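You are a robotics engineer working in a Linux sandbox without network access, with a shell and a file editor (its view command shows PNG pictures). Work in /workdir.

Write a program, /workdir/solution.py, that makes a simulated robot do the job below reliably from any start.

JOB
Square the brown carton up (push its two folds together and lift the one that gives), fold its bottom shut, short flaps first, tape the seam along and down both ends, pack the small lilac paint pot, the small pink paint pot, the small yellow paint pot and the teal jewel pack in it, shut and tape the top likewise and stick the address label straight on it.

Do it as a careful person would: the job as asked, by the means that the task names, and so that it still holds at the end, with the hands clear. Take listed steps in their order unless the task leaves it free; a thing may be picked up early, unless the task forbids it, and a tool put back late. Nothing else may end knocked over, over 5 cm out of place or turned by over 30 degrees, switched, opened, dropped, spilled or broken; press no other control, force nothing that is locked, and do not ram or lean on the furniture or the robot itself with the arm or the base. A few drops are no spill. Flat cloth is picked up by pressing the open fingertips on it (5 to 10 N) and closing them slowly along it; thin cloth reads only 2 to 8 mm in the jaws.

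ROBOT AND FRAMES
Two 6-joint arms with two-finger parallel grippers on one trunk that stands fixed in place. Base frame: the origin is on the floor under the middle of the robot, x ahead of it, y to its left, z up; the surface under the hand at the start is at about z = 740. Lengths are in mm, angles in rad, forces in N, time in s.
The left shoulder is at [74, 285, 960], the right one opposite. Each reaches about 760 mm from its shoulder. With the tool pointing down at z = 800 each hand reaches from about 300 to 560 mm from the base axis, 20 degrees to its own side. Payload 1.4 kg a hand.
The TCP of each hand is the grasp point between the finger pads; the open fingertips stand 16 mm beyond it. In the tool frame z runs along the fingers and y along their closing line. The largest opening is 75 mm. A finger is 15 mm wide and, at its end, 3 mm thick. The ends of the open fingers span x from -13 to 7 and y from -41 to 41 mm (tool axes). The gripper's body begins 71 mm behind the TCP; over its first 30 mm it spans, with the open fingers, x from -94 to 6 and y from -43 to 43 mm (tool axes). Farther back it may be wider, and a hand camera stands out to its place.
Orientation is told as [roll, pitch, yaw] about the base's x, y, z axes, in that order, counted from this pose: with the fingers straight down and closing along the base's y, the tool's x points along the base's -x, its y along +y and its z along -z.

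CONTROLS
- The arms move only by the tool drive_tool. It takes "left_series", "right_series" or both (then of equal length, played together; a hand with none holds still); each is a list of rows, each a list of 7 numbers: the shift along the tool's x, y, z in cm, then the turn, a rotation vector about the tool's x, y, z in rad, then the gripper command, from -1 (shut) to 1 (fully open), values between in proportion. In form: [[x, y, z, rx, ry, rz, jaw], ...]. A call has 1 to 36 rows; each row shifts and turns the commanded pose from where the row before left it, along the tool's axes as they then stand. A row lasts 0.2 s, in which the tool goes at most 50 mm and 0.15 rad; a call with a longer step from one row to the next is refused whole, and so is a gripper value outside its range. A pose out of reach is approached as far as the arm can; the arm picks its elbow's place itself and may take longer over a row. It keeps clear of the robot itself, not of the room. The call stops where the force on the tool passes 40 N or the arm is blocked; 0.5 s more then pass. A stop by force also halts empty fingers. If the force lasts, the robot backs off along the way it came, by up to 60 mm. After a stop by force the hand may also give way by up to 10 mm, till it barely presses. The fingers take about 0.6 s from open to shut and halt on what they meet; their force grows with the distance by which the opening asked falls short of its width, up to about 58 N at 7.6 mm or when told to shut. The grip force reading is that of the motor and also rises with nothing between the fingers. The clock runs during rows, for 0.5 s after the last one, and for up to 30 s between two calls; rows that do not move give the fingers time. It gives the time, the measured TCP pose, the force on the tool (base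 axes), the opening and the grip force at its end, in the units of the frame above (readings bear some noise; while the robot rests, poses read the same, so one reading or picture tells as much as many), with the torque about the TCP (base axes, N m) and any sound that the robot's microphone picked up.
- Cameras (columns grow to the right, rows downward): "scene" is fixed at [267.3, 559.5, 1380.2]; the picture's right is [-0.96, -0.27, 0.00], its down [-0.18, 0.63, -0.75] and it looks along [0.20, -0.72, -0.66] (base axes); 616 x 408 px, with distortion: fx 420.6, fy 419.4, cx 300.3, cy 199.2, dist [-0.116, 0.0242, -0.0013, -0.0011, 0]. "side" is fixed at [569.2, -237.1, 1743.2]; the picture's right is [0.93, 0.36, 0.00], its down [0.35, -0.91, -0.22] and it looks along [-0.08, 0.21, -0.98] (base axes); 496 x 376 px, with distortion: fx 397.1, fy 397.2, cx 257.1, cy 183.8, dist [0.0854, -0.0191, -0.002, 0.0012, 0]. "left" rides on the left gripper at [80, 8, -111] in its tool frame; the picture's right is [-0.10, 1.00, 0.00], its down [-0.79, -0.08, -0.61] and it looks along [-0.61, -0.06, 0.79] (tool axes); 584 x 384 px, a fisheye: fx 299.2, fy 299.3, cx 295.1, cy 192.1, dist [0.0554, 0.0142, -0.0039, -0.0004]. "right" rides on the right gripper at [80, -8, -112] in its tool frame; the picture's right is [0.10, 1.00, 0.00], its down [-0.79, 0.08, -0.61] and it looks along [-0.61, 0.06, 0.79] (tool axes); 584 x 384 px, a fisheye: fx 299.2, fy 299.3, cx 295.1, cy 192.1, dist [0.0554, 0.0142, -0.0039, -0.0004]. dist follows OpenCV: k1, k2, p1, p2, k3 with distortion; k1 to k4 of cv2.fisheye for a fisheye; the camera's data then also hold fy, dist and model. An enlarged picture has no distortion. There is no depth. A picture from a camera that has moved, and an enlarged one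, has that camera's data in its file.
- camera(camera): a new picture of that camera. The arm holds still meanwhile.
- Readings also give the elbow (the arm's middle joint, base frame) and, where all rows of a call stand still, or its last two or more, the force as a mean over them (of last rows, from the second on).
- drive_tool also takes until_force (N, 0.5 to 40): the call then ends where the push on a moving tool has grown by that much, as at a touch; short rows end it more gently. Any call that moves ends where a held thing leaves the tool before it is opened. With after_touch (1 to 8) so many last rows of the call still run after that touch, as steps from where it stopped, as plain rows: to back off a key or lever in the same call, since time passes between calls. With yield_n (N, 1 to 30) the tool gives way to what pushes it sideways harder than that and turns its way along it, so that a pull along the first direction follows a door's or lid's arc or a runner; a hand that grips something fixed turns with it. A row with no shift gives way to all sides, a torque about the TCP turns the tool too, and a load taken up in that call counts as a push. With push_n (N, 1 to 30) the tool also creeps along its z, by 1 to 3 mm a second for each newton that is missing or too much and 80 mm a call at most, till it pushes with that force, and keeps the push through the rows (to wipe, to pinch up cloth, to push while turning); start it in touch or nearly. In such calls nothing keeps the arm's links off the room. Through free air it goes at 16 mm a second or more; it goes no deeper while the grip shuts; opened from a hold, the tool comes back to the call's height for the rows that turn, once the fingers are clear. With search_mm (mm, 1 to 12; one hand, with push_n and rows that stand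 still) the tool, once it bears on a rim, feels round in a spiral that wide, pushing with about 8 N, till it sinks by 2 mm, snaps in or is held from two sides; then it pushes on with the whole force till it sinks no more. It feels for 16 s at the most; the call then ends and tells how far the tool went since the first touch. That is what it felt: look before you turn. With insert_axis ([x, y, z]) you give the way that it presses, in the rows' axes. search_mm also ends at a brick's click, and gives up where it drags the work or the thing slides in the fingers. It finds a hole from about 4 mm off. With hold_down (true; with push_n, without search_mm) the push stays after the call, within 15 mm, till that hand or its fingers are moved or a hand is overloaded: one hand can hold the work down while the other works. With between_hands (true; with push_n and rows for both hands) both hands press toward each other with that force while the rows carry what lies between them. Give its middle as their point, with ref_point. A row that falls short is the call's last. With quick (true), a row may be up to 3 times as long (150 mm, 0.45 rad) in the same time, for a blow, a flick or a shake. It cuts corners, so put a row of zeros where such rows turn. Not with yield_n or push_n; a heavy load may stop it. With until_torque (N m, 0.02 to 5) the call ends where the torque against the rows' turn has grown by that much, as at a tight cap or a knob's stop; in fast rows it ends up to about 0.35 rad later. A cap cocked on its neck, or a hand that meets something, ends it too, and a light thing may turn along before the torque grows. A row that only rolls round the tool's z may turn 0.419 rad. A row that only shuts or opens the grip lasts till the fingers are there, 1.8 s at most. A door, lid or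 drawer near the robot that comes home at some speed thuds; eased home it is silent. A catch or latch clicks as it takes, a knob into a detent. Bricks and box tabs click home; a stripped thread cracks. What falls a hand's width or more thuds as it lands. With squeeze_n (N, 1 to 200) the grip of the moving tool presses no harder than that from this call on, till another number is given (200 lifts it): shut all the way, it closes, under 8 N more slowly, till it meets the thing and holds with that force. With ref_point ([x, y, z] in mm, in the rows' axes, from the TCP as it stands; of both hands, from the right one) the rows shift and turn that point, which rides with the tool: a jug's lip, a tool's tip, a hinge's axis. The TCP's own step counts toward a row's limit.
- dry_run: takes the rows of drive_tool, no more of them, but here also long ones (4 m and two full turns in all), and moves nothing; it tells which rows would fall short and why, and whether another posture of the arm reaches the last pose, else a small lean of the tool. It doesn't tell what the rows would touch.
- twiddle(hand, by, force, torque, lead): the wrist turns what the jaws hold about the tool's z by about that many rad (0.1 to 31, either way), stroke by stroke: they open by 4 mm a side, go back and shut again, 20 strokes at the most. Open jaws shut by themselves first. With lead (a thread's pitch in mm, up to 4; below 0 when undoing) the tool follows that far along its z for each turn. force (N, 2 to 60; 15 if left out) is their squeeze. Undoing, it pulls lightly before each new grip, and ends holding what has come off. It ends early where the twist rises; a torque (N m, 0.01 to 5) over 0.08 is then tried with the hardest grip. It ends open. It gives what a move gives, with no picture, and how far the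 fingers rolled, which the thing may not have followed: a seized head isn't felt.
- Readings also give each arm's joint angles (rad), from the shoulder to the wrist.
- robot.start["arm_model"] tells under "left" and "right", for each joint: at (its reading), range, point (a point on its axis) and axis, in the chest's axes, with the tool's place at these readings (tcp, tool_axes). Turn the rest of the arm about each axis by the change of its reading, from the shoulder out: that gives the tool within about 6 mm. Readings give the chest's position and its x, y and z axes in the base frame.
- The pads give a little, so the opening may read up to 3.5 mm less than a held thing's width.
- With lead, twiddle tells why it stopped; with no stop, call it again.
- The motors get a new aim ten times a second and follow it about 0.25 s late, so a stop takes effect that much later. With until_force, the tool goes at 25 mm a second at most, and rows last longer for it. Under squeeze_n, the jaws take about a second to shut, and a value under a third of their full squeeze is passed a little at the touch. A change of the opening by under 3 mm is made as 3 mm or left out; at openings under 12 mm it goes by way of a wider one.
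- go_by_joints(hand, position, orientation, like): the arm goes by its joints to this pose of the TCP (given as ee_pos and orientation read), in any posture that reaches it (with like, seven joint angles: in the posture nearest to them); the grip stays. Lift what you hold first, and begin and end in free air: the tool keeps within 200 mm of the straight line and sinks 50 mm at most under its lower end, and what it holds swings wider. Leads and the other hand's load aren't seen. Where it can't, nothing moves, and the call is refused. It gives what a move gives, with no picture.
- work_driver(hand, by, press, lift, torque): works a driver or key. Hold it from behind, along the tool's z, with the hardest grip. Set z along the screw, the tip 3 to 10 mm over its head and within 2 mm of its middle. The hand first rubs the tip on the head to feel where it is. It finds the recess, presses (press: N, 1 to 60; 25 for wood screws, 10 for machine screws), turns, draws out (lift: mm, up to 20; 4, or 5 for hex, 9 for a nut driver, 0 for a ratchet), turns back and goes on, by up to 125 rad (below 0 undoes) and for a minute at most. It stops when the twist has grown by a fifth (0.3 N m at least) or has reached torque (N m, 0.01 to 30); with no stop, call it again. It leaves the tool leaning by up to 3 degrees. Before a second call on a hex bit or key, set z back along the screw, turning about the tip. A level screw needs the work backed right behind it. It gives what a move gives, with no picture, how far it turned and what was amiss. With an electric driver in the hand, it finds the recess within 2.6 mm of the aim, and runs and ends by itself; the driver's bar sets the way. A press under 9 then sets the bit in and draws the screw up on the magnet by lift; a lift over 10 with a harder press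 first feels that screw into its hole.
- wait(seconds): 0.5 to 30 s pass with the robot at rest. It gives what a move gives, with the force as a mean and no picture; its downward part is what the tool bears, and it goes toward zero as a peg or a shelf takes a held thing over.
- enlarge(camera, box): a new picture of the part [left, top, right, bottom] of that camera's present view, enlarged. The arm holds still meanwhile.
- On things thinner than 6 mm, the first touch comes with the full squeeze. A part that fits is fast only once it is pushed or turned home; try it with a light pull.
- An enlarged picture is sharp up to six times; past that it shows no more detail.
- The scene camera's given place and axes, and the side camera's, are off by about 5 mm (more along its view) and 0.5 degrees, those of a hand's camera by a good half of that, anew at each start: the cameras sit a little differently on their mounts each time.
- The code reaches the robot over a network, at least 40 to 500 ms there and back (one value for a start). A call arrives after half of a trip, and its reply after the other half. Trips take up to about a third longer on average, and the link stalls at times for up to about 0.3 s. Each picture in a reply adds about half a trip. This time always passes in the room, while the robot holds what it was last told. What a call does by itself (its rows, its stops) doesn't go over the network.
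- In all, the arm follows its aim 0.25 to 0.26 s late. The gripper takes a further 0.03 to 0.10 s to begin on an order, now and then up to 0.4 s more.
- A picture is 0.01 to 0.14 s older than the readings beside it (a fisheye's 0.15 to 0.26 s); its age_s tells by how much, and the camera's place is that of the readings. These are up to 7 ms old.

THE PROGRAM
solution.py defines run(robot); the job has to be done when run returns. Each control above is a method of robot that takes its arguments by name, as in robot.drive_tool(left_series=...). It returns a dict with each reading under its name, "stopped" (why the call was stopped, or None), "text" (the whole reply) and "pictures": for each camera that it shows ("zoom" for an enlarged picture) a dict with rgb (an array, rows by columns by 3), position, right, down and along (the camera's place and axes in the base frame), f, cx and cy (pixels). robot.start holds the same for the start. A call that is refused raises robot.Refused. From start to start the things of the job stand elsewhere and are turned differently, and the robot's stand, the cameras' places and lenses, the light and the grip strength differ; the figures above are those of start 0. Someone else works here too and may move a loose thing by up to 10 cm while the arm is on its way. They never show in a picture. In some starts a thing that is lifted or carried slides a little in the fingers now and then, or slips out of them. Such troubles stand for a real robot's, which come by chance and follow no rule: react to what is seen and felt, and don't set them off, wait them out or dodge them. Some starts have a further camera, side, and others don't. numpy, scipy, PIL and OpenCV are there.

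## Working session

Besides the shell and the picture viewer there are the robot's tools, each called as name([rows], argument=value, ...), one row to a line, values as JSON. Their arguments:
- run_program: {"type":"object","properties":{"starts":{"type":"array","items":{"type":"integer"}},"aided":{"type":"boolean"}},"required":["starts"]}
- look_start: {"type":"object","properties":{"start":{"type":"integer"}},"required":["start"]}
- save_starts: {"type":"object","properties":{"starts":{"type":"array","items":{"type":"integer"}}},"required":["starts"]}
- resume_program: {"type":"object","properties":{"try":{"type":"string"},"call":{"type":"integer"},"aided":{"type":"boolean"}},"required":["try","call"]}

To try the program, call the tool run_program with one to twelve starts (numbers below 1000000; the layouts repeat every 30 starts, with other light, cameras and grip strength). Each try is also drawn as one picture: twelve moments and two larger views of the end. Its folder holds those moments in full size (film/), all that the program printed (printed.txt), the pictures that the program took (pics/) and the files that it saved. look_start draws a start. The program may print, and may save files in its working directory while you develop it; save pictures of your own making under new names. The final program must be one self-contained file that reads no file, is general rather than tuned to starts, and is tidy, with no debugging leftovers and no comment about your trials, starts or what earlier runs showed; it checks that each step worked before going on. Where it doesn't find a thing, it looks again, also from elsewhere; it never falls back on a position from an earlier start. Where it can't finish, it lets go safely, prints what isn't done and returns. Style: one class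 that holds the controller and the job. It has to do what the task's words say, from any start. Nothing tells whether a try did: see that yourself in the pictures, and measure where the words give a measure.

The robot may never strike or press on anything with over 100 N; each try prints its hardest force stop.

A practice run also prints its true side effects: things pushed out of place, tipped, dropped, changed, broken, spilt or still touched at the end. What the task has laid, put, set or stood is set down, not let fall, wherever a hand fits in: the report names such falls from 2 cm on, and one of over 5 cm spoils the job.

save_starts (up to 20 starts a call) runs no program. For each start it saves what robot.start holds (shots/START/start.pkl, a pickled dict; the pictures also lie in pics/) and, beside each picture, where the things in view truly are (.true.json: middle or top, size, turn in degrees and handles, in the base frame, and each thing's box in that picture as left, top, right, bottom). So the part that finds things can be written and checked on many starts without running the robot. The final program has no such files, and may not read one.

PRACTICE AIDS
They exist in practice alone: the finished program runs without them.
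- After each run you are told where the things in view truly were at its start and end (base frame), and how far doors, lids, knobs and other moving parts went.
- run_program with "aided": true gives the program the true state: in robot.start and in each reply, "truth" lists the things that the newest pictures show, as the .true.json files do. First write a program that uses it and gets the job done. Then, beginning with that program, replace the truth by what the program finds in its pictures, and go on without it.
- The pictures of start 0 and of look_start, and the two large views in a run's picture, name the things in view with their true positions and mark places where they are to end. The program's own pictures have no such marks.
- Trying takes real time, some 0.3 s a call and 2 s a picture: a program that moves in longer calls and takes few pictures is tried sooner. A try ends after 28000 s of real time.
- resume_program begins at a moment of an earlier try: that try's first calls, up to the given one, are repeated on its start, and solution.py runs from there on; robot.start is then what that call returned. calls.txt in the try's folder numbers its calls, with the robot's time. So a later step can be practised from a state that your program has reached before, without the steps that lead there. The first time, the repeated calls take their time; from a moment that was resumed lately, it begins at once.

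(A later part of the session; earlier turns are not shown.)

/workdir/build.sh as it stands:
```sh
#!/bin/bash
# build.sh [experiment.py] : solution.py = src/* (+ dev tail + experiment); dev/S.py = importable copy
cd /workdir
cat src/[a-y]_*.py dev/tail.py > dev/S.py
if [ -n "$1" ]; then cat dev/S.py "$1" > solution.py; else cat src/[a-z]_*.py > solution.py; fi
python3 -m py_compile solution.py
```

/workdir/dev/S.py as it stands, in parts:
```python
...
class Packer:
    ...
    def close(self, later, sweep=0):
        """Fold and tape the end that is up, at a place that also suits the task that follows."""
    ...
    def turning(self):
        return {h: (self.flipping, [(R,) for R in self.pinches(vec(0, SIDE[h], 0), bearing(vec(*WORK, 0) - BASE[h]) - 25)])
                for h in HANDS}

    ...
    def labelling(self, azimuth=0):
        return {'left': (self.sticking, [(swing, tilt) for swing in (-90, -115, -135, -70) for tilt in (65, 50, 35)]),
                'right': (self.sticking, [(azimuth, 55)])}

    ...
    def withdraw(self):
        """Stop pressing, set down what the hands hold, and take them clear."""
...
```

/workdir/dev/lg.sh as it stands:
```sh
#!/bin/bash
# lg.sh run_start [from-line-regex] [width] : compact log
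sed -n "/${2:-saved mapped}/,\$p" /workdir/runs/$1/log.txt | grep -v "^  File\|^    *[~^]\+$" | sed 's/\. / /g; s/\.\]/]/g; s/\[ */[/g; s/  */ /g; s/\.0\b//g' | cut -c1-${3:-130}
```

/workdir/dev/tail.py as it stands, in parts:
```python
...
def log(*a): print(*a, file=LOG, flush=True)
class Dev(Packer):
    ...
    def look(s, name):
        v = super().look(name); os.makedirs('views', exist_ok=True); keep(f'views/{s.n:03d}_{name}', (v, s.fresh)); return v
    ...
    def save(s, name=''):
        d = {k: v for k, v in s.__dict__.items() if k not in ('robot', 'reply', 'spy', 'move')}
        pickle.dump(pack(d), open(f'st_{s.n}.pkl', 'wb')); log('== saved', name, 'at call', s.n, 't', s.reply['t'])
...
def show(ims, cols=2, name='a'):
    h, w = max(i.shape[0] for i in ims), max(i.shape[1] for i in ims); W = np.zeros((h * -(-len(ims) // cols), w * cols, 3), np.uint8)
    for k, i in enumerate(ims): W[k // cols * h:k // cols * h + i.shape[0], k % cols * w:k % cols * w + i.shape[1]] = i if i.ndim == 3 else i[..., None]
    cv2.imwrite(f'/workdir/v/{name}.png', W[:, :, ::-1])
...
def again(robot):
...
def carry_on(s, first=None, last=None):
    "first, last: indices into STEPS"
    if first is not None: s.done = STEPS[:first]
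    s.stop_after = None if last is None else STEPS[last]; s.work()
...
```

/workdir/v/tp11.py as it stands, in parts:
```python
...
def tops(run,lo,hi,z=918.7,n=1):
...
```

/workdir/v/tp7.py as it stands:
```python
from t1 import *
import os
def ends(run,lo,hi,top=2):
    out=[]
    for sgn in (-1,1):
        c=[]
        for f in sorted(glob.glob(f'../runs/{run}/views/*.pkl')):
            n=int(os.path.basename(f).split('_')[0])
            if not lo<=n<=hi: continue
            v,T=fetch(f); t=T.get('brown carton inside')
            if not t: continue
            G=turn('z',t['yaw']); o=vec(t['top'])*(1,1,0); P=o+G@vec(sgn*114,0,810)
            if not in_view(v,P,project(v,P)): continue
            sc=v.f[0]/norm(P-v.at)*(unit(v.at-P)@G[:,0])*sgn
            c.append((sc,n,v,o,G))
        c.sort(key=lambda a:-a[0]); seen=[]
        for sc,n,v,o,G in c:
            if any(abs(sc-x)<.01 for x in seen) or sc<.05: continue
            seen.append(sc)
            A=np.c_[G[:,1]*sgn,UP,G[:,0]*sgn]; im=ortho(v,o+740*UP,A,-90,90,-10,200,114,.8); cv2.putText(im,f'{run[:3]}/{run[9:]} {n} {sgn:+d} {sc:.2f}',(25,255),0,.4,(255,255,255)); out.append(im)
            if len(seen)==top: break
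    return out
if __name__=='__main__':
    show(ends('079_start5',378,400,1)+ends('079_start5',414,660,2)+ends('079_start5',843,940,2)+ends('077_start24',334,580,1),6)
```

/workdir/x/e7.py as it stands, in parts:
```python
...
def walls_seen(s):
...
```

```bash
cd /workdir; cat dev/tail.py; cat src/m_job.py src/z_run.py; cat src/i_fold.py
```

```text
# ================================================================ DEV ONLY
import pickle, re, sys, os, time, traceback
np.set_printoptions(precision=1, suppress=True, linewidth=170)
LOG = open('log.txt', 'a')
def log(*a): print(*a, file=LOG, flush=True)
class Dev(Packer):
    n = 0; T = {}; verbose = False
    def call(s, control, **k):
        r = super().call(control, **k); s.n += 1
        s.T = dict(s.T, **{t['name']: t for t in r.get('truth', [])}); s.fresh = {t['name']: t for t in r.get('truth', [])}
        if 'left_ee_pos' in r:
            notes = [l for l in r['text'].split('\n') if l.strip() and not re.match(r'(t:|left_|right_|chest|left joints|right joints|pictures|hardest|stops so)', l)]
            if (notes or r['stopped']) and not (len(notes) == 1 and 'rip' in notes[0]): log(f'#{s.n} note:', repr(r['stopped']), *notes)
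        return r
    def move(s, left=None, right=None, **k):
        st = super().move(left, right, **k)
        if s.verbose: s.report(*[h for h, w in zip(HANDS, (left, right)) if w is not None])
        return st
    def look(s, name):
        v = super().look(name); os.makedirs('views', exist_ok=True); keep(f'views/{s.n:03d}_{name}', (v, s.fresh)); return v
    def report(s, *hands):
        for h in hands:
            p, R = s.pose(h); log(f'#{s.n}', h[0], 'at', p, 'err', p - s.goal[h].p, 'rot', np.degrees(rot_vector(R @ s.goal[h].R.T)), 'F', vec(s.reply.get(h + '_mean force', s.reply[h + '_ft_force'])), 'w', s.width(h))
    def save(s, name=''):
        d = {k: v for k, v in s.__dict__.items() if k not in ('robot', 'reply', 'spy', 'move')}
        pickle.dump(pack(d), open(f'st_{s.n}.pkl', 'wb')); log('== saved', name, 'at call', s.n, 't', s.reply['t'])
    def restore(s, run, n): s.__dict__.update(unpack(pickle.load(open(f'/workdir/runs/{run}/st_{n}.pkl', 'rb'))))
    def bl(s, *a):
        T = getattr(s, 'fresh', {}); o = ''
        for n, t in sorted(T.items(), key=lambda x: x[0].split()[::-1]):
            if 'now' in t and abs(t['now']) > 1.5 and not (n.endswith('wall') and abs(t['now'] - 90) < 3): o += ' ' + ''.join(w[0] for w in n.split()[2:]).rstrip('f') + '=%d' % t['now']
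        t = T.get('brown carton inside'); c = T.get('brown carton')
        log(f'#{s.n}', *a, 'T:', o, t and (t['top'], t['yaw']), c and c.get('tilt'))
def pack(x):
    if isinstance(x, tuple) and hasattr(x, '_fields'): return ('__nt__', type(x).__name__, [pack(v) for v in x])
    if isinstance(x, dict): return {k: pack(v) for k, v in x.items()}
    if isinstance(x, (list, tuple)): return type(x)(pack(v) for v in x)
    return x
def unpack(x):
    if isinstance(x, tuple) and len(x) == 3 and isinstance(x[0], str) and x[0] == '__nt__': return globals()[x[1]](*[unpack(v) for v in x[2]])
    if isinstance(x, dict): return {k: unpack(v) for k, v in x.items()}
    if isinstance(x, (list, tuple)): return type(x)(unpack(v) for v in x)
    return x
def keep(name, x): pickle.dump(pack(x), open(name + '.pkl', 'wb'))
def fetch(f): return unpack(pickle.load(open(f, 'rb')))
def resume(robot, run=None, n=0):
    s = Dev.__new__(Dev); s.robot = robot; s.reply = robot.start
    s.contact = dict.fromkeys(HANDS, 10 * UP); s.cargo = dict.fromkeys(HANDS); s.things = {}
    if run: s.restore(run, n); return s
    shots, s.mount, s.T, s.fixed = fetch('/workdir/runs/040_start24/shots.pkl'); s.error, s.clear = fetch('/workdir/v/err24.pkl')
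    s.command, s.bias, s.load, s.n = {}, {}, dict.fromkeys(HANDS), n; s.goal = {h: Way(jaw=robot.start[h + '_width']) for h in HANDS}
    for h in HANDS:
        s.call('go_by_joints', hand=h, position=s.reply[h + '_ee_pos'], orientation=s.reply[h + '_orientation'])
    for h in HANDS: s.adopt(h)
    return s
def zoom(s, name, P, w=80):
    v = s.__dict__.setdefault('fx', {}).get(name) if name in s.fixed else None
    if v is None: v = s.fx[name] = s.look(name)
    hh, ww = v.rgb.shape[:2]; u, t = project(v, P); u = np.clip(u, w, ww - w); t = np.clip(t, w * hh / ww, hh - w * hh / ww)
    return s.call('enlarge', camera=name, box=[int(u - w), int(t - w * hh / ww), int(u + w), int(t + w * hh / ww)])['pictures']['zoom']
def boxT(s):
    t = s.T.get('brown carton inside'); return vec(t['top']), t['yaw']
def marg(h, ways): return min(inverse(h, w[0], w[1])[1] for w in ways)
def peek(s, hand, P, d, az, tilt, roll=0):
    "hand pose whose camera has P a little above its picture centre, d away"
    R = aim(az, tilt, roll); o, A = s.mount[hand]
    return Way(vec(P) - R @ (A @ unit(vec(0, -.3, 1))) * d - R @ o, R, OPEN)
def ortho(v, o, G, x0, x1, y0, y1, z, k=.5):
    "plane z of frame (o,G); x to the right, y up; ticks every 10/50"
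    im = lookup(v.rgb, project(v, grid(o + G @ vec(x0, y1, z), G[:, 0] * k, -G[:, 1] * k, (x1 - x0) / k, (y1 - y0) / k)), cv2.INTER_CUBIC).copy()
    for x in range(-(-x0 // 10) * 10, x1, 10):
        for y in range(-(-y0 // 10) * 10, y1, 10):
            cv2.circle(im, (int((x - x0) / k), int((y1 - y) / k)), 1 if x % 50 == 0 and y % 50 == 0 else 0, (255, 255, 0), -1)
        if x % 50 == 0: cv2.putText(im, str(x), (int((x - x0) / k) - 8, 10), 0, .33, (255, 255, 255))
    for y in range(-(-y0 // 50) * 50, y1, 50): cv2.putText(im, str(y), (0, int((y1 - y) / k) + 3), 0, .33, (255, 255, 255))
    return im
def show(ims, cols=2, name='a'):
    h, w = max(i.shape[0] for i in ims), max(i.shape[1] for i in ims); W = np.zeros((h * -(-len(ims) // cols), w * cols, 3), np.uint8)
    for k, i in enumerate(ims): W[k // cols * h:k // cols * h + i.shape[0], k % cols * w:k % cols * w + i.shape[1]] = i if i.ndim == 3 else i[..., None]
    cv2.imwrite(f'/workdir/v/{name}.png', W[:, :, ::-1])
def truth_of(T, name):
    try:
        if name == 'tape gun':
            t = T['red tape gun']; return vec(t['centre']) + turn('z', t['yaw']) @ vec(141.5, -50, 0), t['yaw']
        if name == 'label': t = T['address label']; return vec(t['centre']), t['yaw'] + 90
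        if name == 'blank': t = T['brown carton']; return vec(t['centre']), t['yaw'] + 180
        if name == 'carton': t = T['brown carton inside']; return vec(t['top']), t['yaw']
        t = [v for k, v in T.items() if k.endswith(name.replace(' pot', ' paint pot'))][0]; return vec(t['centre']), t['yaw']
    except Exception: return None
def brief(a):
    if isinstance(a, Place): return '(%.0f %.0f %.0f°)' % (*a.at[:2], a.yaw)
    if isinstance(a, (float, np.floating)): return '%.0f' % a
    return str(a) if isinstance(a, (str, int)) else None
def traced(name):
    f = getattr(Packer, name)
    def g(s, *a, **k):
        s.depth = getattr(s, 'depth', 0) + 1; log(f'#{s.n} t{s.reply["t"]:.0f}', '>' * s.depth, name, *filter(None, map(brief, a)))
        try: r = f(s, *a, **k)
        finally: s.depth -= 1
        if name == 'choose_station': log('    station', brief(r[0]), 'stay' if r[0] is s.places[a[0]] else '' if r[1] is r[0] else 'via ' + brief(r[1]))
        return r
    setattr(Dev, name, g)
def _note(s, name, p):
    if p.doubt is not None and sys._getframe(1).f_code.co_name in ('locate', 'approach', 'seek', 'map_table', 'tell_apart'):
        t = truth_of(getattr(s, 'fresh', {}), name)
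        log(f'#{s.n}   saw', name, brief(p), vec(p.shape).round() if len(p.shape) else '', 'm%.2f' % p.match, *(('err', (p.at - t[0])[:2], '%.1f°' % wrap(p.yaw - t[1], 180) * ('pot' not in name)) if t else ()))
        if name in ('blank', 'carton'): s.bl()
    return Packer.note(s, name, p)
Dev.note = _note
def _follow(s, plan, leg, hands=HANDS, **k):
    st = Packer.follow(s, plan, leg, hands, **k)
    if s.verbose is not None: log(f'#{s.n}   leg', leg, *[f'{h[0]} err {(s.pose(h)[0] - s.goal[h].p).round()} F {vec(s.reply[h + "_ft_force"]).round()} w{s.width(h):.0f}' for h in plan if h in hands], st or '')
    if getattr(s, 'spy', None): s.spy()
    return st
Dev.follow = _follow
for _n in ('choose_station relocate take convey seek inspect slide_blank open_blank tip_up swing_gun grasp_gun bring fold_shorts fold_longs fetch_gun regrip_gun lay_gun tape tape_seam flip pack put_in lower_into withdraw set_down stick_label peel return_gun close').split():
    if hasattr(Packer, _n): traced(_n)
def attempt(s, *steps):
    for step in steps:
        name, *a = step if isinstance(step, tuple) else (step,)
        try: getattr(s, name)(*a); s.depth = 0; s.save(name)
        except Exception as e:
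            log(traceback.format_exc()[-900:]); print('FAILED', name, repr(e)); return False
    return True
def started(robot):
    s = Dev(robot); s.prepare(); s.save('mapped'); return s
def _map(s, shots):
    keep('shots', (shots, s.mount, s.T, s.fixed)); Packer.map_table(s, shots)
Dev.map_table = _map
def again(robot):
    "resume from the newest state saved on this start at this moment"
    import glob
    start = re.search(r'_start(\d+)', os.getcwd()).group(1)
    for f in sorted(glob.glob(f'/workdir/runs/*_start{start}/log.txt'), reverse=True):
        for n, t in re.findall(r'== saved .* at call (\d+) t ([\d.]+)', open(f).read()):
            if -.15 < robot.start['t'] - float(t) < 6:
                s = resume(robot, f.split('/')[-2], int(n)); [s.__dict__.setdefault(k, v) for k, v in dict(gun_rest=None, held=None, label_azimuth=None, taped=None).items()]; s.depth = 0; s.packed = list(s.packed); log('resumed', f, n)
                return s
    raise RuntimeError(f'no state at t {robot.start["t"]}')
def _persist(s, what, step, tries=3):
    def logged():
        try: step()
        except Exception as e:
            log('!! TROUBLE', what, repr(e)[:200], [(f.name, f.lineno) for f in traceback.extract_tb(e.__traceback__) if f.name not in ('g', 'logged', '<lambda>')][-6:]); raise
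    if what in getattr(s, 'done', ()): return True
    if getattr(s, 'stop_after', None) in getattr(s, 'done', ()): return True
    ok = Packer.persist(s, what, logged, tries); s.depth = 0
    if ok and 'clear' not in what: s.done = [*getattr(s, 'done', ()), what]; s.save(what.split()[0] + ' ' + what.split()[-1])
    return ok
Dev.persist = _persist
def _saving(name):
    f = getattr(Dev, name)
    def g(s, *a, **k):
        r = f(s, *a, **k); d = s.depth; s.save(name); s.depth = d; return r
    setattr(Dev, name, g)
for _n in ('fold_shorts', 'fold_longs'): _saving(_n)
STEPS = ['find the things', 'square the carton up', 'shut and tape the bottom', 'turn the carton over', 'pack the goods', 'shut and tape the top', 'stick the label on', 'put the tape gun back']
def carry_on(s, first=None, last=None):
    "first, last: indices into STEPS"
    if first is not None: s.done = STEPS[:first]
    s.stop_after = None if last is None else STEPS[last]; s.work()
def spying(s):
    def spy():
        f = [x.name for x in traceback.extract_stack()]
        if not {'take', 'relocate', 'slide_blank'} & set(f): s.call('camera', camera='side' if 'side' in s.fixed and {'tape_seam', 'put_in'} & set(f) else 'scene'); s.bl()
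    s.spy = spy
def _feel(s):
    Packer.feel_gun(s); t = s.fresh.get('red tape gun'); (p, R), (g, A) = s.pose('left'), s.gun_grip
    log(f'#{s.n}   grip', g, 'turned', np.degrees(rot_vector(A @ aim(180, 0).T)), *(('centre err', (p + R @ A.T @ (vec(-141.5, 50, 769) - g) - vec(t['centre']))) if t else ()))
Dev.feel_gun = _feel
def inside(s):
    t = s.T['brown carton inside']; c, y = vec(t['top']), t['yaw']; Y = s.places['carton'].yaw
    log('   inside', *[f'{n.split()[0]} {((r[0] - c * (1, 1, 0)) @ turn("z", Y + wrap(y - Y, 180))).round()}' + (' %d°' % wrap(r[1] - y, 180)) * ('jewel' in n) for n in s.packed for r in [truth_of(s.T, n)] if r])
def _put(s, *a, f=Dev.put_in):
    f(s, *a)
    if not hasattr(s, 'out'):
        with contextlib.suppress(Exception): inside(s)
        if len(s.packed) != 2: s.save('put')
Dev.put_in = _put
def _roll(s, *stops, **k):
    h = len(s.heard)
    try: return Packer.roll(s, *stops, **k)
    finally:
        A = turn('z', s.seam.yaw).T @ s.pose('left')[1] @ s.gun_grip[1].T
        if s.verbose is not None: log(f'#{s.n}     roll', vec(stops[-1]), 'at', s.roller_at().round(), 'lean %.0f' % math.degrees(math.atan2(-A[0, 0], -A[2, 0])), s.heard[h:].replace('heard: ', ''))
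Dev.roll = _roll
def _seam(s, *a, f=Dev.tape_seam):
    try: f(s, *a)
    except Trouble as e: log('!! tape pass failed:', e); raise
Dev.tape_seam = _seam
def rolling_log(s):
    "log the roller in the true carton's frame after each move of the left hand while it tapes"
    def move(left=None, right=None, **k):
        st = Dev.move(s, left, right, **k); f = [x.name for x in traceback.extract_stack()]
        if left is not None and 'tape_seam' in f and 'approach' not in f and 'travel' not in f:
            if getattr(s, 'zooming', 0): zoom(s, s.zooming, s.pose('left')[0] + s.pose('left')[1] @ s.contact['left'], 50)
            p, R = s.pose('left'); c, yaw = boxT(s); G = turn('z', s.places['carton'].yaw + wrap(yaw - s.places['carton'].yaw, 180)); top = s.places['carton'].shape[0] + 1.7
            A = G.T @ R @ s.gun_grip[1].T
            log(f'#{s.n}     roller', (p + R @ s.contact['left'] - vec(c[0], c[1], top)) @ G, 'lag', s.roller_lag(), 'lean %.0f axis' % math.degrees(math.atan2(-A[0, 0], -A[2, 0])), np.degrees(A[[0, 2], 2]), 'F', (vec(s.reply['left_ft_force']) @ G).round())
        return st
    s.move = move
    # ------------------------------------------------------------ the whole job

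    def prepare(self):
        """Calibrate the arms and cameras, and find everything."""
        if self.table is None or not self.places:
            self.begin()
            shots = self.survey()
            self.swing_to(**PARK)
            self.calibrate(shots)
            self.map_table(shots)
        for name in ('blank', 'tape gun', 'label', *GOODS):
            if name not in self.places:
                self.seek(name)
        self.gun_home = self.places['tape gun']

    def withdraw(self):
        """Stop pressing, set down what the hands hold, and take them clear."""
        self.move(**dict.fromkeys(HANDS, Way(force=STILL)), hold=2)
        if self.cargo['left'] is not None:
            self.stand_by('right')
            self.lay_gun(self.gun_rest or self.gun_home)
        if self.held:
            self.set_down()
        for h in HANDS:
            self.stand_by(h)

    def work(self):
        """Do the steps in turn; after a setback, withdraw and take the step up again where it stands."""
        steps = {'find the things': self.prepare,
                 'square the carton up': self.erect,
                 'shut and tape the bottom': lambda: self.close(self.turning(), 50),
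                 'turn the carton over': self.flip,
                 'pack the goods': self.pack,
                 'shut and tape the top': lambda: self.close(self.labelling()),
                 'stick the label on': self.stick_label,
                 'put the tape gun back': self.return_gun}
        undone = []
        for what, step in steps.items():
            if undone and (step != self.return_gun or self.gun_rest is None) or not self.persist(what, step):
                undone.append(what)
        self.persist('take the hands clear', self.withdraw)
        print('Not done: ' + ', '.join(undone) if undone else 'The parcel is packed, taped and labelled.')

    def persist(self, what, step, tries=3):
        for attempt in range(tries):
            try:
                if attempt:
                    self.withdraw()
                step()
                return True
            except (Trouble, self.robot.Refused) as trouble:
                print(f'Trying to {what}: {trouble}')
        return False


def run(robot):
    Packer(robot).work()
    # ------------------------------------------------------------ moving the carton and folding its flaps

    @staticmethod
    def pinches(out, ahead):
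        """Tool axes for a fingertip on a wall that faces out, the handiest first. Its back edge would slip."""
        styles = itertools.product(range(-90, 91, 10), (0, 25, -25, 40, -40, 50, -50, 65, -65), range(-15, 91, 15))
        styles = sorted(styles, key=lambda style: abs(style[0]) + abs(style[1]) + abs(style[2] - 30))
        return [R for swing, sideways, tilt in styles for R in [lean(ahead + swing, sideways, tilt)] if out @ R[:, 0] < -.08 and beside(R, out)]

    def sliding(self, hand, end, out, R):
        now = self.places['carton']
        way = touch(out * (113.5, 78.5, 0) + UP * min(now.shape[0] - 28, 840), R, -out, -4.5 * out)
        ways, away = towed(way, now, end, .4 + .2 * len(self.packed)), turn('z', end.yaw - now.yaw) @ out
        return ([shifted(way, 45 * out + 15 * UP, force=STILL)], [shifted(way, 12 * out, force=STILL)], [way], ways,
                [shifted(ways[-1], gap * away, force=STILL) for gap in (0, 40)])

    def stage(self, station):
        """How far toward a place the carton can be slid with one pinch, and the task of doing so."""
        now, best, least = self.places['carton'], None, -15
        for share in vec(1, .8, .65, .5, .35, .2) * min(1, 60 / abs(station.yaw - now.yaw + 1e-6)):
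            end = now._replace(at=now.at + (station.at - now.at) * share, yaw=now.yaw + (station.yaw - now.yaw) * share)
            yaw = (now.yaw + end.yaw) / 2
            for wall in sorted(range(-180, 181, 90), key=lambda wall: abs(wall + yaw - 90))[:2]:
                task = {h: (self.sliding, [(end, out, R) for R in self.pinches(out, bearing((now.at + end.at) / 2 - BASE[h]) - yaw)])
                        for h in HANDS for out in [SIDE[h] * heading(wall)]}
                value = self.rehearse('carton', now, [task], GOODS, least + 3)[0]
                if value > least + 3:
                    best, least = (share, end, task), value
                if least > 6:
                    return best
        if best is None:
            raise Trouble('the hands cannot get at the carton')
        return best

    def bring(self, station):
        """Pinch the carton between a fingertip of each hand and slide it to its place, in stages if need be."""
        for _ in range(5):
            share, end, task = self.stage(station)
            self.clear_for('carton', task)
            plan = self.approach('carton', task)
            self.follow(plan, 1, step=15)
            self.settle(*HANDS, tries=1)
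            self.follow(plan, 2, step=4, hold=2)
            self.follow(plan, 3, step=9, swing=.05, hold=2)
            self.follow(plan, 4, step=12)
            self.note('carton', end)
            self.locate('carton')
            if share == 1:
                return

    def usual(self, at, yaw):
        """A place for the carton, moved to the right where the table leaves the tape gun little room."""
        return Place(vec(*at, 0) - vec(0, .35, 0) * max(145 - self.inset(vec(400, 300, 0)), 0), yaw)

    def set_up(self, yaw, swings, tasks, at=WORK, overhang=15, sweep=0):
        """Have the carton stand where some tasks can be done."""
        feet = np.c_[lattice((overhang - 114, 114 - overhang), (overhang - 79, 79 - overhang)), np.zeros(4)]
        self.position('carton', self.bring, self.usual(at, yaw), swings, tasks, feet, sweep)

    def expect(self, short, long):
        place = self.places['carton']
        self.note('carton', place._replace(shape=(*place.shape[:2], long, short, long, short)))

    def read_flaps(self, *angles):
        """See at which of some angles each long flap stands."""
        views, place = self.pictures_of(self.middle('carton')), self.places['carton']
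        starts = [place._replace(shape=(*place.shape[:2], right, 90, left, 90)) for right in angles for left in angles]
        self.note('carton', max((fit(views, standing_carton, start, (6, *KINDS['carton'].spread)) for start in starts),
                                key=lambda place: place.match))

    def tucking(self, hand, swing):
        """A fingertip takes a short flap over and on down, so that it springs back no higher than level."""
        side, rim = SIDE[hand], self.places['carton'].shape[0]

        def push(angle, force=0, gap=0, tilt=86):
            out, on = hinged(vec(-side, 0, 0), angle)
            R = aim(90 + 90 * side + swing * np.interp(angle, (20, 70), (1, .3)),
                    np.interp(angle, (0, 35, 90, 120, 150), (tilt, 55, 50, 32, 15)))
            return touch(vec(111.8 * side, 0, rim - 4) + 60 * out - (2 + gap) * on, R, on, force * on)

        return ([shifted(push(0, gap=40), 15 * UP)], [push(0, gap=10)],
                [push(a, min(5, 2 + a / 8)) for a in (0, 18, 35, 55, 75, 90, 105, 120, 135, 150)],
                [push(a) for a in (135, 120, 105, 90, 60)] + [shifted(push(0, gap=25, tilt=50), 30 * UP)])

    def fold_shorts(self):
        task = {h: (self.tucking, [(swing * SIDE[h],) for swing in (12, 18, 24)]) for h in HANDS}
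        self.set_up(90, (0, -5, 5, -10, 10, 15), [task])
        for _ in range(3):
            plan = self.approach('carton', task)
            self.follow(plan, 1, step=15)
            self.settle(*HANDS, tries=1)
            self.follow(plan, 2, step=8, hold=10)
            behind = max((self.goal[h].p - self.pose(h)[0]) @ unit(plan[h][2][-1].force) for h in HANDS)
            self.follow(plan, 3, step=14)
            self.expect(90, 0)
            self.locate('carton')
            if behind < 8:
                return
        raise Trouble('the short flaps do not go down')

    def edging(self, hand, azimuth, tilt):
        """Level fingers bear on a long flap's edge and draw it over."""
        side, rim = SIDE[hand], self.places['carton'].shape[0]

        def edge(angle):
            out, on = hinged(vec(0, -side, 0), angle)
            R = aim(azimuth, np.interp(angle, (0, 50, 90), (tilt, min(tilt, 86), 78)))
            point = vec(15 * side, 77 * side, rim) + FLAP * out - on * 1.7 * min(angle / 30, 1)
            return Way(point - R @ vec(7, 0, 3), R, 0, on * 7.5 * min(1, angle / 8) - out * np.interp(angle, (0, 20, 70), (11, 9, 0)))

        first, last = edge(0), edge(90)
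        return ([shifted(first, 48 * UP, force=STILL)], [shifted(first, 9 * UP, force=STILL)], [first],
                [edge(a) for a in (8, 16, 26, 38, 50, 62, 76, 90)],
                [shifted(last, shift, force=STILL) for shift in (20 * UP, 75 * UP, vec(0, 70 * side, 95))])

    def fold_longs(self, later, sweep):
        """Crease both long flaps shut together; they spring back about half way."""
        task = {h: (self.edging, [(azimuth, tilt) for tilt in (92, 86) for azimuth in azimuths])
                for h, azimuths in zip(HANDS, ((-90, -78, -102, -66), (66, 59, 53)))}
        self.set_up(28, range(-12, 19, 6), [task, *later], sweep=sweep)
        for _ in range(2):
            plan = self.approach('carton', task)
            self.follow(plan, 1, step=15, hold=1)
            self.settle(*HANDS)
            self.follow(plan, 2, hold=1)
            self.follow(plan, 3, step=6, hold=10)
            self.follow(plan, 4, step=14)
            self.read_flaps(47, 5)
            if min(self.inspect('carton').shape[2::2]) > 30:
                return
        raise Trouble('the long flaps do not fold')
```

```bash
cd /workdir; cat > x/exp7.py <<'EOF'
def run(robot):
    s = again(robot); s.verbose = False
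    try:
        if s.places['carton'].shape[0] > 880: s.close(s.turning(), 50)
        else: s.close(s.labelling())
        s.depth = 0; s.save('taped')
    except Exception as e:
        log(traceback.format_exc()[-1200:]); print('FAILED', repr(e)); s.withdraw()
    for n in s.fixed: s.look(n)
    walls_seen(s)
EOF
cat x/tp.py x/exp7.py > x/e7.py; ./build.sh x/e7.py; cat v/tp11.py
```

```text
from tp7 import *
def tops(run,lo,hi,z=918.7,n=1):
    c=[]
    for f in sorted(glob.glob(f'../runs/{run}/views/*.pkl')):
        if not lo<=int(os.path.basename(f).split('_')[0])<=hi: continue
        v,T=fetch(f); t=T.get('brown carton inside')
        if not t: continue
        o=vec(t['top'])*(1,1,0); P=o+z*UP
        if in_view(v,P,project(v,P)): c.append((v.f[0]/norm(P-v.at)*abs(unit(P-v.at)[2]),v,o,t['yaw'],f))
    c.sort(key=lambda a:-a[0]); out=[]
    for _,v,o,yaw,f in c[:n]:
        im=ortho(v,o,turn('z',28+wrap(yaw-28,180)),-130,130,-90,90,z,.8); cv2.putText(im,run+os.path.basename(f),(30,215),0,.4,(255,255,255)); out.append(im)
    return out
if __name__=='__main__':
    show(tops('090_start24',350,400)+tops('088_start24',350,400)+ends('088_start24',350,400,1),4)
```

resume_program(try="079_start5", call=293, aided=true)

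```text
start 5: the program ran to its end; ended at 830 s after 100 calls; force stops 0; side effects: none; picture: runs/091_start5/film.png
truly, at the start (base frame, mm): brown carton middle [497.0, 46.0, 742.0], turned -98.0 degrees; small lilac paint pot middle [520.0, -411.0, 759.0], turned -120.0 degrees; brown carton inside top [453.0, 53.0, 818.0], turned -98.0 degrees; small pink paint pot middle [468.0, -244.0, 759.0], turned -13.0 degrees; small yellow paint pot middle [339.0, -269.0, 759.0], turned -89.0 degrees; teal jewel pack middle [257.0, -114.0, 753.0], turned 6.0 degrees; address label middle [554.0, -297.0, 815.0], turned -83.0 degrees; brown carton front bottom flap middle [409.0, 59.0, 742.0], turned to 0.0 degrees (shut 90.0, open 0.0); brown carton left bottom flap middle [418.0, 93.0, 748.0], turned to 0.0 degrees (shut 90.0, open 0.0); brown carton back bottom flap middle [387.0, -89.0, 751.0], turned to 0.0 degrees (shut 90.0, open 0.0); brown carton left wall middle [502.0, 81.0, 748.0], turned to 2.0 degrees (shut 90.0, open 0.0); brown carton back wall middle [475.0, -102.0, 751.0], turned to 178.0 degrees (shut 90.0, open 0.0); label feeder middle [580.0, -294.0, 777.0], turned -83.0 degrees; brown carton back top flap middle [563.0, -115.0, 751.0], turned to 0.0 degrees (shut 90.0, open 0.0); brown carton left top flap middle [586.0, 69.0, 748.0], turned to 0.0 degrees (shut 90.0, open 0.0); brown carton front top flap middle [585.0, 34.0, 742.0], turned to 0.0 degrees (shut 90.0, open 0.0)
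truly, at the end (base frame, mm): brown carton middle [361.0, 86.0, 866.0], turned -153.0 degrees; small lilac paint pot middle [520.0, -411.0, 759.0], turned -120.0 degrees; brown carton inside top [396.0, 18.0, 911.0], turned -153.0 degrees; small pink paint pot middle [417.0, -405.0, 759.0], turned -35.0 degrees; small yellow paint pot middle [353.0, -322.0, 759.0], turned -99.0 degrees; teal jewel pack middle [315.0, -402.0, 753.0], turned 1.0 degrees; address label middle [554.0, -297.0, 815.0], turned -83.0 degrees; red tape gun middle [295.0, 346.0, 769.0], turned 66.0 degrees; brown carton front bottom flap middle [379.0, 52.0, 917.0], turned to 90.5 degrees (shut 90.0, open 0.0); brown carton right wall middle [295.0, -35.0, 866.0], turned to 88.0 degrees (shut 90.0, open 0.0); brown carton right bottom flap middle [329.0, -19.0, 909.0], turned to 96.0 degrees (shut 90.0, open 0.0); brown carton front top flap middle [361.0, 85.0, 778.0], turned to 1.5 degrees (shut 90.0, open 0.0); brown carton back wall middle [427.0, -53.0, 866.0], turned to 92.0 degrees (shut 90.0, open 0.0); brown carton left bottom flap middle [459.0, 52.0, 909.0], turned to 96.0 degrees (shut 90.0, open 0.0); brown carton back bottom flap middle [410.0, -19.0, 917.0], turned to 90.4 degrees (shut 90.0, open 0.0); brown carton right top flap middle [295.0, -35.0, 782.0], turned to 0.0 degrees (shut 90.0, open 0.0)
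truly, parts that move: brown carton front bottom flap turns from 90 (shut) to 0 (open) degrees: 0 at the start, -1.8 to 90.6 on the way, 90.5 at the end; brown carton left bottom flap turns from 90 (shut) to 0 (open) degrees: 0 at the start, 0 to 164.6 on the way, 96 at the end; brown carton back bottom flap turns from 90 (shut) to 0 (open) degrees: 0 at the start, -1.5 to 90.5 on the way, 90.4 at the end; brown carton left wall turns from 90 (shut) to 0 (open) degrees: 2 at the start, 2 to 135 on the way, 88 at the end; brown carton back wall turns from 90 (shut) to 0 (open) degrees: 178 at the start, 45 to 178 on the way, 92 at the end; brown carton back top flap turns from 90 (shut) to 0 (open) degrees: 0 at the start, -2.2 to 1.4 on the way, 1.4 at the end; brown carton left top flap turns from 90 (shut) to 0 (open) degrees: 0 at the start, 0 to 8.8 on the way, 0.9 at the end; brown carton front top flap turns from 90 (shut) to 0 (open) degrees: 0 at the start, -0.2 to 6.3 on the way, 1.5 at the end
```

```bash
cd /workdir; dev/lg.sh 091_start5 '.' 170 | tail -90; cd v; python3 -c "from tp11 import *; show(tops('091_start5',370,400,918.7,2)+ends('091_start5',370,400,1),2)"
```

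```text
resumed /workdir/runs/079_start5/log.txt 293
#293 t610 > close 50
#293 t610 >> tape
#293 t610 >>> choose_station carton (400 20 28°) 0 70
 station (398 27 27°) stay
#293 t610 >>> fetch_gun
#293 t610 >>>> choose_station tape gun (408 464 70°) 0 70
 station (383 464 70°) 
#293 t610 >>>> swing_gun (383 464 70°)
#293 t610 >>>>> grasp_gun
#299 saw tape gun (629 298 7°) m0.74 err [3.3 8.7] 1.2°
#300 leg 1 l err [-7 3 1] F [1 -0 1] w55 
#303 leg 2 l err [-5 -0 2] F [-0 1 4] w55 
#308 t638 >>>>> lay_gun (383 464 70°)
#316 saw tape gun (398 465 67°) m0.53 err [15.5 3.9] -2.2°
#316 t647 >>>> choose_station tape gun (408 464 70°) 0 100
 station (398 465 67°) stay
#316 t647 >>>> grasp_gun
#320 saw tape gun (383 467 70°) m0.73 err [0.4 6 ] 1°
#324 saw tape gun (383 465 70°) m0.62 err [0.4 4.2] 0.9°
#325 leg 1 l err [-11 2 -1] F [0 2 2] w55 
#328 leg 2 l err [-8 2 -1] F [1 0 2] w55 
#331 t676 >>> tape_seam 0 6
#335 grip [-199.3 32.6 759.3] turned [0 5.7 -0.4] centre err [0.6 1.4 -2.3]
#339 saw carton (397 27 27°) [917 93 50 83 48 84] m0.89 err [-1.8 2.6] 0.4°
#339 T: bb=51 fb=48 lb=94 rb=96 ([399, 24, 911], -153) 90
#340 leg 1 r err [-6 2 -4] F [0 0 2] w0 
#342 leg 2 r err [-6 3 0] F [-0 0 20] w0 
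#346 roll [-143 -58 18] at [-146 8 -66] lean 19 
#349 roll [-126 -58 8 6.5] at [-129 -2 -60] lean 8 
#350 roll [-126 -26 13 6.5] at [-129 1 -34] lean 13 rip
#351 roll [-126 -20 16 6.5] at [-129 2 -28] lean 16 
#352 roll [-126 -15 18 6.5] at [-128 2 -25] lean 18 
#353 roll [-126 -10 20 6.5] at [-129 0 -19] lean 20 rip
#354 roll [-107 16 14 0.5] at [-100 -9 17] lean 13 
#355 roll [-50 12 12 0.5 12 ] at [-55 -2 10] lean 12 rip, rip
#357 roll [-8 12 22 0.5 12 ] at [-7 -2 11] lean 21 rip, rip
#358 roll [34 12 36 0.5 12 ] at [37 -3 12] lean 34 rip
#359 roll [76 12 46 0.5 12 ] at [80 -1 12] lean 44 rip, rip
#361 roll [92 12 46 0.5 9 ] at [92 0 13] lean 45 
#362 roll [96 12 46 0.5 9 ] at [96 1 12] lean 45 rip
#363 roll [100 12 46 0.5 9 ] at [99 1 12] lean 45 
#364 roll [135 -13 58] at [134 2 -12] lean 57 
#367 roll [125 -13 58 -6.5] at [125 0 -19] lean 58 rip
#368 roll [125 -36 58 -6.5] at [124 -1 -23] lean 57 
#369 roll [125 -70 58 -6.5] at [124 -1 -59] lean 57 rip
#370 note: None heard: snap
#370 roll [132 -70 25 -6.5] at [129 -6 -49] lean 26 snap
#373 t786 >> lay_gun (398 465 67°)
#379 t802 >> inspect carton
#385 saw carton (396 21 28°) [917 92 84 84 86 87] m0.88 err [-0 2.5] 0.7°
#385 T: bb=90 fb=90 lb=96 rb=96 ([396, 18, 911], -153) 90
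== saved taped at call 385 t 809.8
wall -1 right 1.00 389
wall 1 left 0.63 392
```

View /workdir/v/a.png

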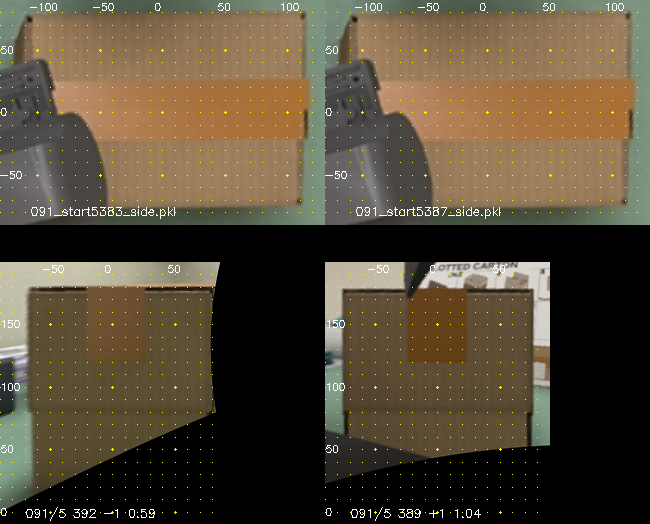

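```bash
cd /workdir; cat > x/exp7.py <<'EOF'
def run(robot):
    s = again(robot); s.verbose = False
    carry_on(s, 5)
    for n in s.fixed: s.look(n)
    walls_seen(s)
EOF
cat x/tp.py x/exp7.py > x/e7.py; ./build.sh x/e7.py; cat src/l_label.py src/k_pack.py
```

```text
    # ------------------------------------------------------------ the label

    @staticmethod
    def peeling(hand, azimuth, tilt):
        """The fingers, one over the other, take the end that stands off the feeder and draw the label up."""
        def tips(x, z, jaw):
            return tip_at(vec(x - 41, 0, 815 + z), aim(azimuth, tilt, -90), jaw=jaw)

        return ([tips(-36, 12, 30)], [tips(-26, 0, 30)], [tips(0, 0, 30)],
                [tips(x, z, 0) for x, z in ((3, 20), (8, 45), (14, 75), (14, 125))])

    def sticking(self, hand, azimuth, tilt):
        """The label's free end touches the top first; a left fingertip wipes it down toward the right fingers."""
        def held(x, z, jaw=0):
            return tip_at(vec(x, -32, RIM['top'] + 1.7 + z), aim(azimuth, tilt, -90), jaw=jaw)

        def wiper(x, z=0, force=0):
            return tip_at(vec(x, -32, RIM['top'] + 3.7 + z), aim(azimuth, tilt), -force * UP)

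        if hand == 'left':
            return [wiper(40, 150)], [wiper(40, 40), wiper(40, 8), wiper(40, 0, 6), wiper(10, 0, 6)]
        return ([held(-10, 125)], [held(-10, 72), held(-22, 52), held(-33, 28), held(-40, 6)],
                [held(-40, 12, 14)] * 4 + [held(-75, 16, 14), held(-120, 50, 14)])

    def labelling(self, azimuth=0):
        return {'left': (self.sticking, [(swing, tilt) for swing in (-90, -115, -135, -70) for tilt in (65, 50, 35)]),
                'right': (self.sticking, [(azimuth, 55)])}

    def peel(self):
        """Take the label off its feeder, and note the hand's azimuth, counted from the label's length."""
        task = {'right': (self.peeling, [(azimuth, tilt) for azimuth in (0, -12, 12, -24, 24, -36, 36) for tilt in (65, 55, 75, 48)])}
        self.clear_for('label', task)
        for _ in range(3):
            plan, place = self.approach('label', task), self.places['label']
            self.follow(plan, 1, step=8)
            self.settle('right')
            self.follow(plan, 2, step=6)
            self.settle('right')
            self.grip('right', 0, squeeze_n=200)
            azimuth = wrap(bearing(self.pose('right')[1][:, 2]) - place.yaw)
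            self.follow(plan, 3, step=5, hold=4)
            if fit([self.look(name) for name in self.fixed], KINDS['label'].model, place, (1, 1)).match < .3:
                self.cargo['right'] = np.vstack([beads(4, (x, 0, 16), (x, y, z)) for x in (-38, 38) for y, z in ((0, 115), (-80, 75))])
                self.label_azimuth = azimuth
                return
        raise Trouble('the label does not come off its feeder')

    def stick_label(self):
        if self.label_azimuth is None:
            self.set_up(25, range(-24, 25, 6), [self.labelling()])
            self.peel()
        elif self.cargo['right'] is None:
            raise Trouble('there is no second label to put it right with')
        task = self.labelling(self.label_azimuth)
        plan = self.approach('carton', {'right': task['right']})
        self.settle('right')
        self.follow(plan, 1, ['right'], step=5, hold=1)
        self.cargo['right'] = None
        plan['left'] = self.styled('left', self.places['carton'], *task['left'], ['carton'])[0]
        self.travel(left=plan['left'][0][0])
        self.follow(plan, 1, ['left'], step=7, hold=1)
        self.follow(plan, 2, ['right'], step=5)
        wiped = shifted(self.goal['left'], -55 * heading(self.places['carton'].yaw))
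        self.move(left=wiped, step=6, hold=2)
        self.move(left=[shifted(wiped, lift * UP, force=STILL) for lift in (0, 60)], step=12)
        carton = self.inspect('carton')
        wanted = Place(carton.at + turn('z', carton.yaw) @ vec(0, -32, RIM['top'] + 2 - 815.5), carton.yaw)
        stuck = fit(self.pictures_of(self.middle('carton')), KINDS['label'].model, wanted, (12, 6))
        if stuck.match < .3 or abs(stuck.yaw - carton.yaw) > 10:
            raise Trouble('the label does not lie straight on the carton')


    # ------------------------------------------------------------ turning over and packing

    @staticmethod
    def flipping(hand, R):
        """Pinched near its near end, the carton swings down, is set on its far edge and rolls on onto its taped bottom."""
        out = vec(0, SIDE[hand], 0)

        def pinch(x, z, spin=0, gap=0, force=5.5):
            return touch(vec(x, 0, z) + out * (78.5 + gap), turn('y', spin) @ R, -out, -force * out)

        arc = [(-15 + 220 * s, TABLE + 220 * c, 10) for c, s, _ in map(heading, (10, 20, 30, 38))]
        return ([pinch(-85, 838, 0, 35, 0)], [pinch(-85, 826, 0, 12, 0)], [pinch(-85, 826)],
                [pinch(-70, 880, -5), pinch(-40, 935, -15), pinch(-15, 972, -25), pinch(-15, 972, 10)],
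                [pinch(*point) for point in (*arc, (125, 880, 10), (125, 838, 10))], [pinch(125, 838, 10, 0, 0), pinch(125, 845, 10, 40, 0)])

    def turning(self):
        return {h: (self.flipping, [(R,) for R in self.pinches(vec(0, SIDE[h], 0), bearing(vec(*WORK, 0) - BASE[h]) - 25)])
                for h in HANDS}

    def flip(self):
        for _ in range(3):
            self.set_up(25, range(-24, 25, 6), [self.turning()], sweep=50)
            plan, place = self.approach('carton', self.turning()), self.places['carton']
            self.follow(plan, 1, step=12)
            self.settle(*HANDS)
            self.follow(plan, 2, step=4, hold=2)
            self.follow(plan, 3, step=7, swing=.05, hold=3)
            if norm(self.pose('left')[0] - self.pose('right')[0]) < norm(self.goal['left'].p - self.goal['right'].p) - 18:
                self.move(**{h: shifted(self.goal[h], 40 * SIDE[h] * heading(place.yaw + 90), force=STILL) for h in HANDS})
                self.inspect('carton')
                continue
            self.follow(plan, 4, step=6, swing=.05, hold=3)
            self.follow(plan, 5, step=10)
            self.note('carton', Place(place.at + 38 * heading(place.yaw), place.yaw, (RIM['top'], 90, 0, 0, 0, 0)))
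            now = self.inspect('carton')
            if (now.at - place.at) @ heading(place.yaw) < 125:
                return
            self.note('carton', now._replace(shape=place.shape))
        raise Trouble('the carton does not turn over')

    @staticmethod
    def lowering(hand, slot, hold, sideways, tilt):
        """The hand goes into the carton nearly upright, and leans there so that what it holds comes down at a slot."""
        (foot, cargo), R = hold, lean(0, sideways, tilt)
        way = Way(vec(*slot, FLOOR + 3 - ((cargo[:, :3] - foot) @ R[2]).min()) - R @ foot, R, 0, STILL, cargo)
        down = [way._replace(p=vec(x, way.p[1] * share, way.p[2] + height), R=lean(0, sideways, upright))
                for x, share, height, upright in ((5, .3, 968 - way.p[2], 20), (6, .7, 88, 6), (9, .9, 58, 6), (way.p[0] - 1, 1, 36, tilt - 3))]
        return down[:1], down[1:], [way], [w._replace(jaw=56, cargo=NOTHING) for w in down[::-1]]

    def packing(self, slot, hold):
        """The task of setting one of the goods in the carton, in the styles that keep best off its walls."""
        sides = [block(STILL, turn('z', angle), (half, -200, TABLE), (half + 99, 200, RIM['top'] + FLAP))
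                 for angle, half in ((0, 110), (180, 110), (90, 75), (-90, 75))]

        def room_left(style):
            way, spheres = self.lowering('right', *style)[2][0], gripper(56)
            return room(np.c_[way.p + spheres[:, :3] @ way.R.T, spheres[:, 3]], sides).min()

        styles = [(slot, hold, math.copysign(sideways, slot[1]), tilt) for sideways in (17, 20) for tilt in range(9, 25, 3)]
        return {'right': (self.lowering, sorted(styles, key=room_left, reverse=True)[:2])}

    def lower_into(self, name, slot):
        """Take what the right hand holds down to a slot; returns the plan, or None if the thing is lost on the way."""
        for more in (0, 3, 6):
            task = self.packing(slot + more * np.sign(slot) * (1, .5), self.hold)
            plan = self.approach('carton', task)
            if not self.holds(name):
                return None
            self.follow(plan, 1, step=12)
            self.settle('right')
            self.follow(plan, 2, step=6)
            self.settle('right', tries=1)
            off = self.pose('right')[0] - plan['right'][2][0].p
            if off[2] < 6 + more and norm(off[:2]) < 7 + more:
                return plan
            self.move(right=plan['right'][1][::-1] + plan['right'][0], step=14)
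        raise Trouble(f'the {name} does not get down to the carton\'s floor')

    def put_in(self, name, side):
        slot = vec(31 if name == 'jewel pack' else 25, 35 * side)
        for _ in range(4):
            if self.access(name, 24) < 5:
                self.relocate(name, NOTHING, [])
            self.take(name)
            over = carried(self.places['carton'], self.lowering('right', *self.packing(slot, self.hold)['right'][1][0])[0])[0]
            plan = self.convey(name, over) and self.lower_into(name, slot)
            if plan:
                self.let_go()
                self.follow(plan, 3, step=14, hold=4)
                carton = self.places['carton']
                place, views = Place(carton.at + turn('z', carton.yaw) @ vec(*slot, FLOOR - TABLE), carton.yaw), self.pictures_of(self.middle('carton'))
                inside = fit(views, KINDS[name].model, place, (8, 10), 16).match > .35
                astray = None if inside else self.search(views, name, norm(MAP - carton.at) > 140)
                if astray is None:
                    return self.packed.append(name)
                self.note(name, astray)
        raise Trouble(f'the {name} does not get into the carton')

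    def pack(self):
        """The hand reaches only the carton's far half, so the carton is turned round between two pairs of goods."""
        def handiness(name):
            task = {'right': (self.grasping, self.grasps(name, self.places[name])[:12])}
            return min(self.rehearse(name, self.places[name], [task], floor=0)[0], 10) - norm(self.places[name].at - BASE['right']) / 100

        hold = hold_of(GOODS[0], Place(STILL, 0), self.grasping('right', GOODS[0], 0, 6)[2][0])
        for yaw, side in ((35, 1), (35, -1), (52, 1), (52, -1))[len(self.packed):]:
            self.set_up(yaw, (-10, 0, 10), [self.packing(vec(25, 35 * side), hold)], PACKING, overhang=35)
            self.put_in(max((name for name in GOODS if name not in self.packed), key=handiness), side)
            if len(self.packed) == 2:
                place = self.places['carton']
                self.note('carton', place._replace(yaw=place.yaw + 180, shape=(*place.shape[:2], *np.roll(place.shape[2:], 2))))
```

resume_program(try="079_start5", call=791, aided=true)

```text
start 5: the program ran to its end; ended at 2386 s after 401 calls; force stops 0; side effects: none; picture: runs/092_start5/film.png
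truly, at the start (base frame, mm): brown carton middle [497.0, 46.0, 742.0], turned -98.0 degrees; small lilac paint pot middle [520.0, -411.0, 759.0], turned -120.0 degrees; brown carton inside top [453.0, 53.0, 818.0], turned -98.0 degrees; small pink paint pot middle [468.0, -244.0, 759.0], turned -13.0 degrees; small yellow paint pot middle [339.0, -269.0, 759.0], turned -89.0 degrees; teal jewel pack middle [257.0, -114.0, 753.0], turned 6.0 degrees; address label middle [554.0, -297.0, 815.0], turned -83.0 degrees; brown carton front bottom flap middle [409.0, 59.0, 742.0], turned to 0.0 degrees (shut 90.0, open 0.0); brown carton left bottom flap middle [418.0, 93.0, 748.0], turned to 0.0 degrees (shut 90.0, open 0.0); brown carton back bottom flap middle [387.0, -89.0, 751.0], turned to 0.0 degrees (shut 90.0, open 0.0); brown carton left wall middle [502.0, 81.0, 748.0], turned to 2.0 degrees (shut 90.0, open 0.0); brown carton back wall middle [475.0, -102.0, 751.0], turned to 178.0 degrees (shut 90.0, open 0.0); label feeder middle [580.0, -294.0, 777.0], turned -83.0 degrees; brown carton back top flap middle [563.0, -115.0, 751.0], turned to 0.0 degrees (shut 90.0, open 0.0); brown carton left top flap middle [586.0, 69.0, 748.0], turned to 0.0 degrees (shut 90.0, open 0.0); brown carton front top flap middle [585.0, 34.0, 742.0], turned to 0.0 degrees (shut 90.0, open 0.0)
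truly, at the end (base frame, mm): brown carton middle [432.0, -55.0, 792.0], turned -154.0 degrees; address label middle [414.0, -13.0, 845.0], turned -64.0 degrees; red tape gun middle [480.0, 323.0, 769.0], turned 6.0 degrees; brown carton back wall middle [361.0, 82.0, 792.0], turned to 91.7 degrees (shut 90.0, open 0.0); brown carton back top flap middle [378.0, 47.0, 843.0], turned to 90.3 degrees (shut 90.0, open 0.0); brown carton right wall middle [295.0, -35.0, 792.0], turned to 88.3 degrees (shut 90.0, open 0.0); brown carton right top flap middle [329.0, -18.0, 839.0], turned to 90.0 degrees (shut 90.0, open 0.0)
truly, parts that move: brown carton front bottom flap turns from 90 (shut) to 0 (open) degrees: 0 at the start, 0 to 90.5 on the way, 90 at the end; brown carton left bottom flap turns from 90 (shut) to 0 (open) degrees: 0 at the start, 0 to 94.7 on the way, 89.7 at the end; brown carton back bottom flap turns from 90 (shut) to 0 (open) degrees: 0 at the start, 0 to 90.6 on the way, 90 at the end; brown carton left wall turns from 90 (shut) to 0 (open) degrees: 2 at the start, 2 to 88.3 on the way, 88.3 at the end; brown carton back wall turns from 90 (shut) to 0 (open) degrees: 178 at the start, 91.7 to 178 on the way, 91.7 at the end; brown carton back top flap turns from 90 (shut) to 0 (open) degrees: 0 at the start, 0 to 90.4 on the way, 90.3 at the end; brown carton left top flap turns from 90 (shut) to 0 (open) degrees: 0 at the start, -1.5 to 164.4 on the way, 94.3 at the end; brown carton front top flap turns from 90 (shut) to 0 (open) degrees: 0 at the start, 0 to 90.5 on the way, 90.1 at the end
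Taping once more: the tape does not stick all along
Taping once more: the tape does not stick all along
Taping once more: the tape does not stick all along
Taping once more: the tape does not stick all along
Taping once more: the tape does not stick all along
Trying to shut and tape the top: the tape does not stick
Taping once more: the tape does not take
The parcel is packed, taped and labelled.
```

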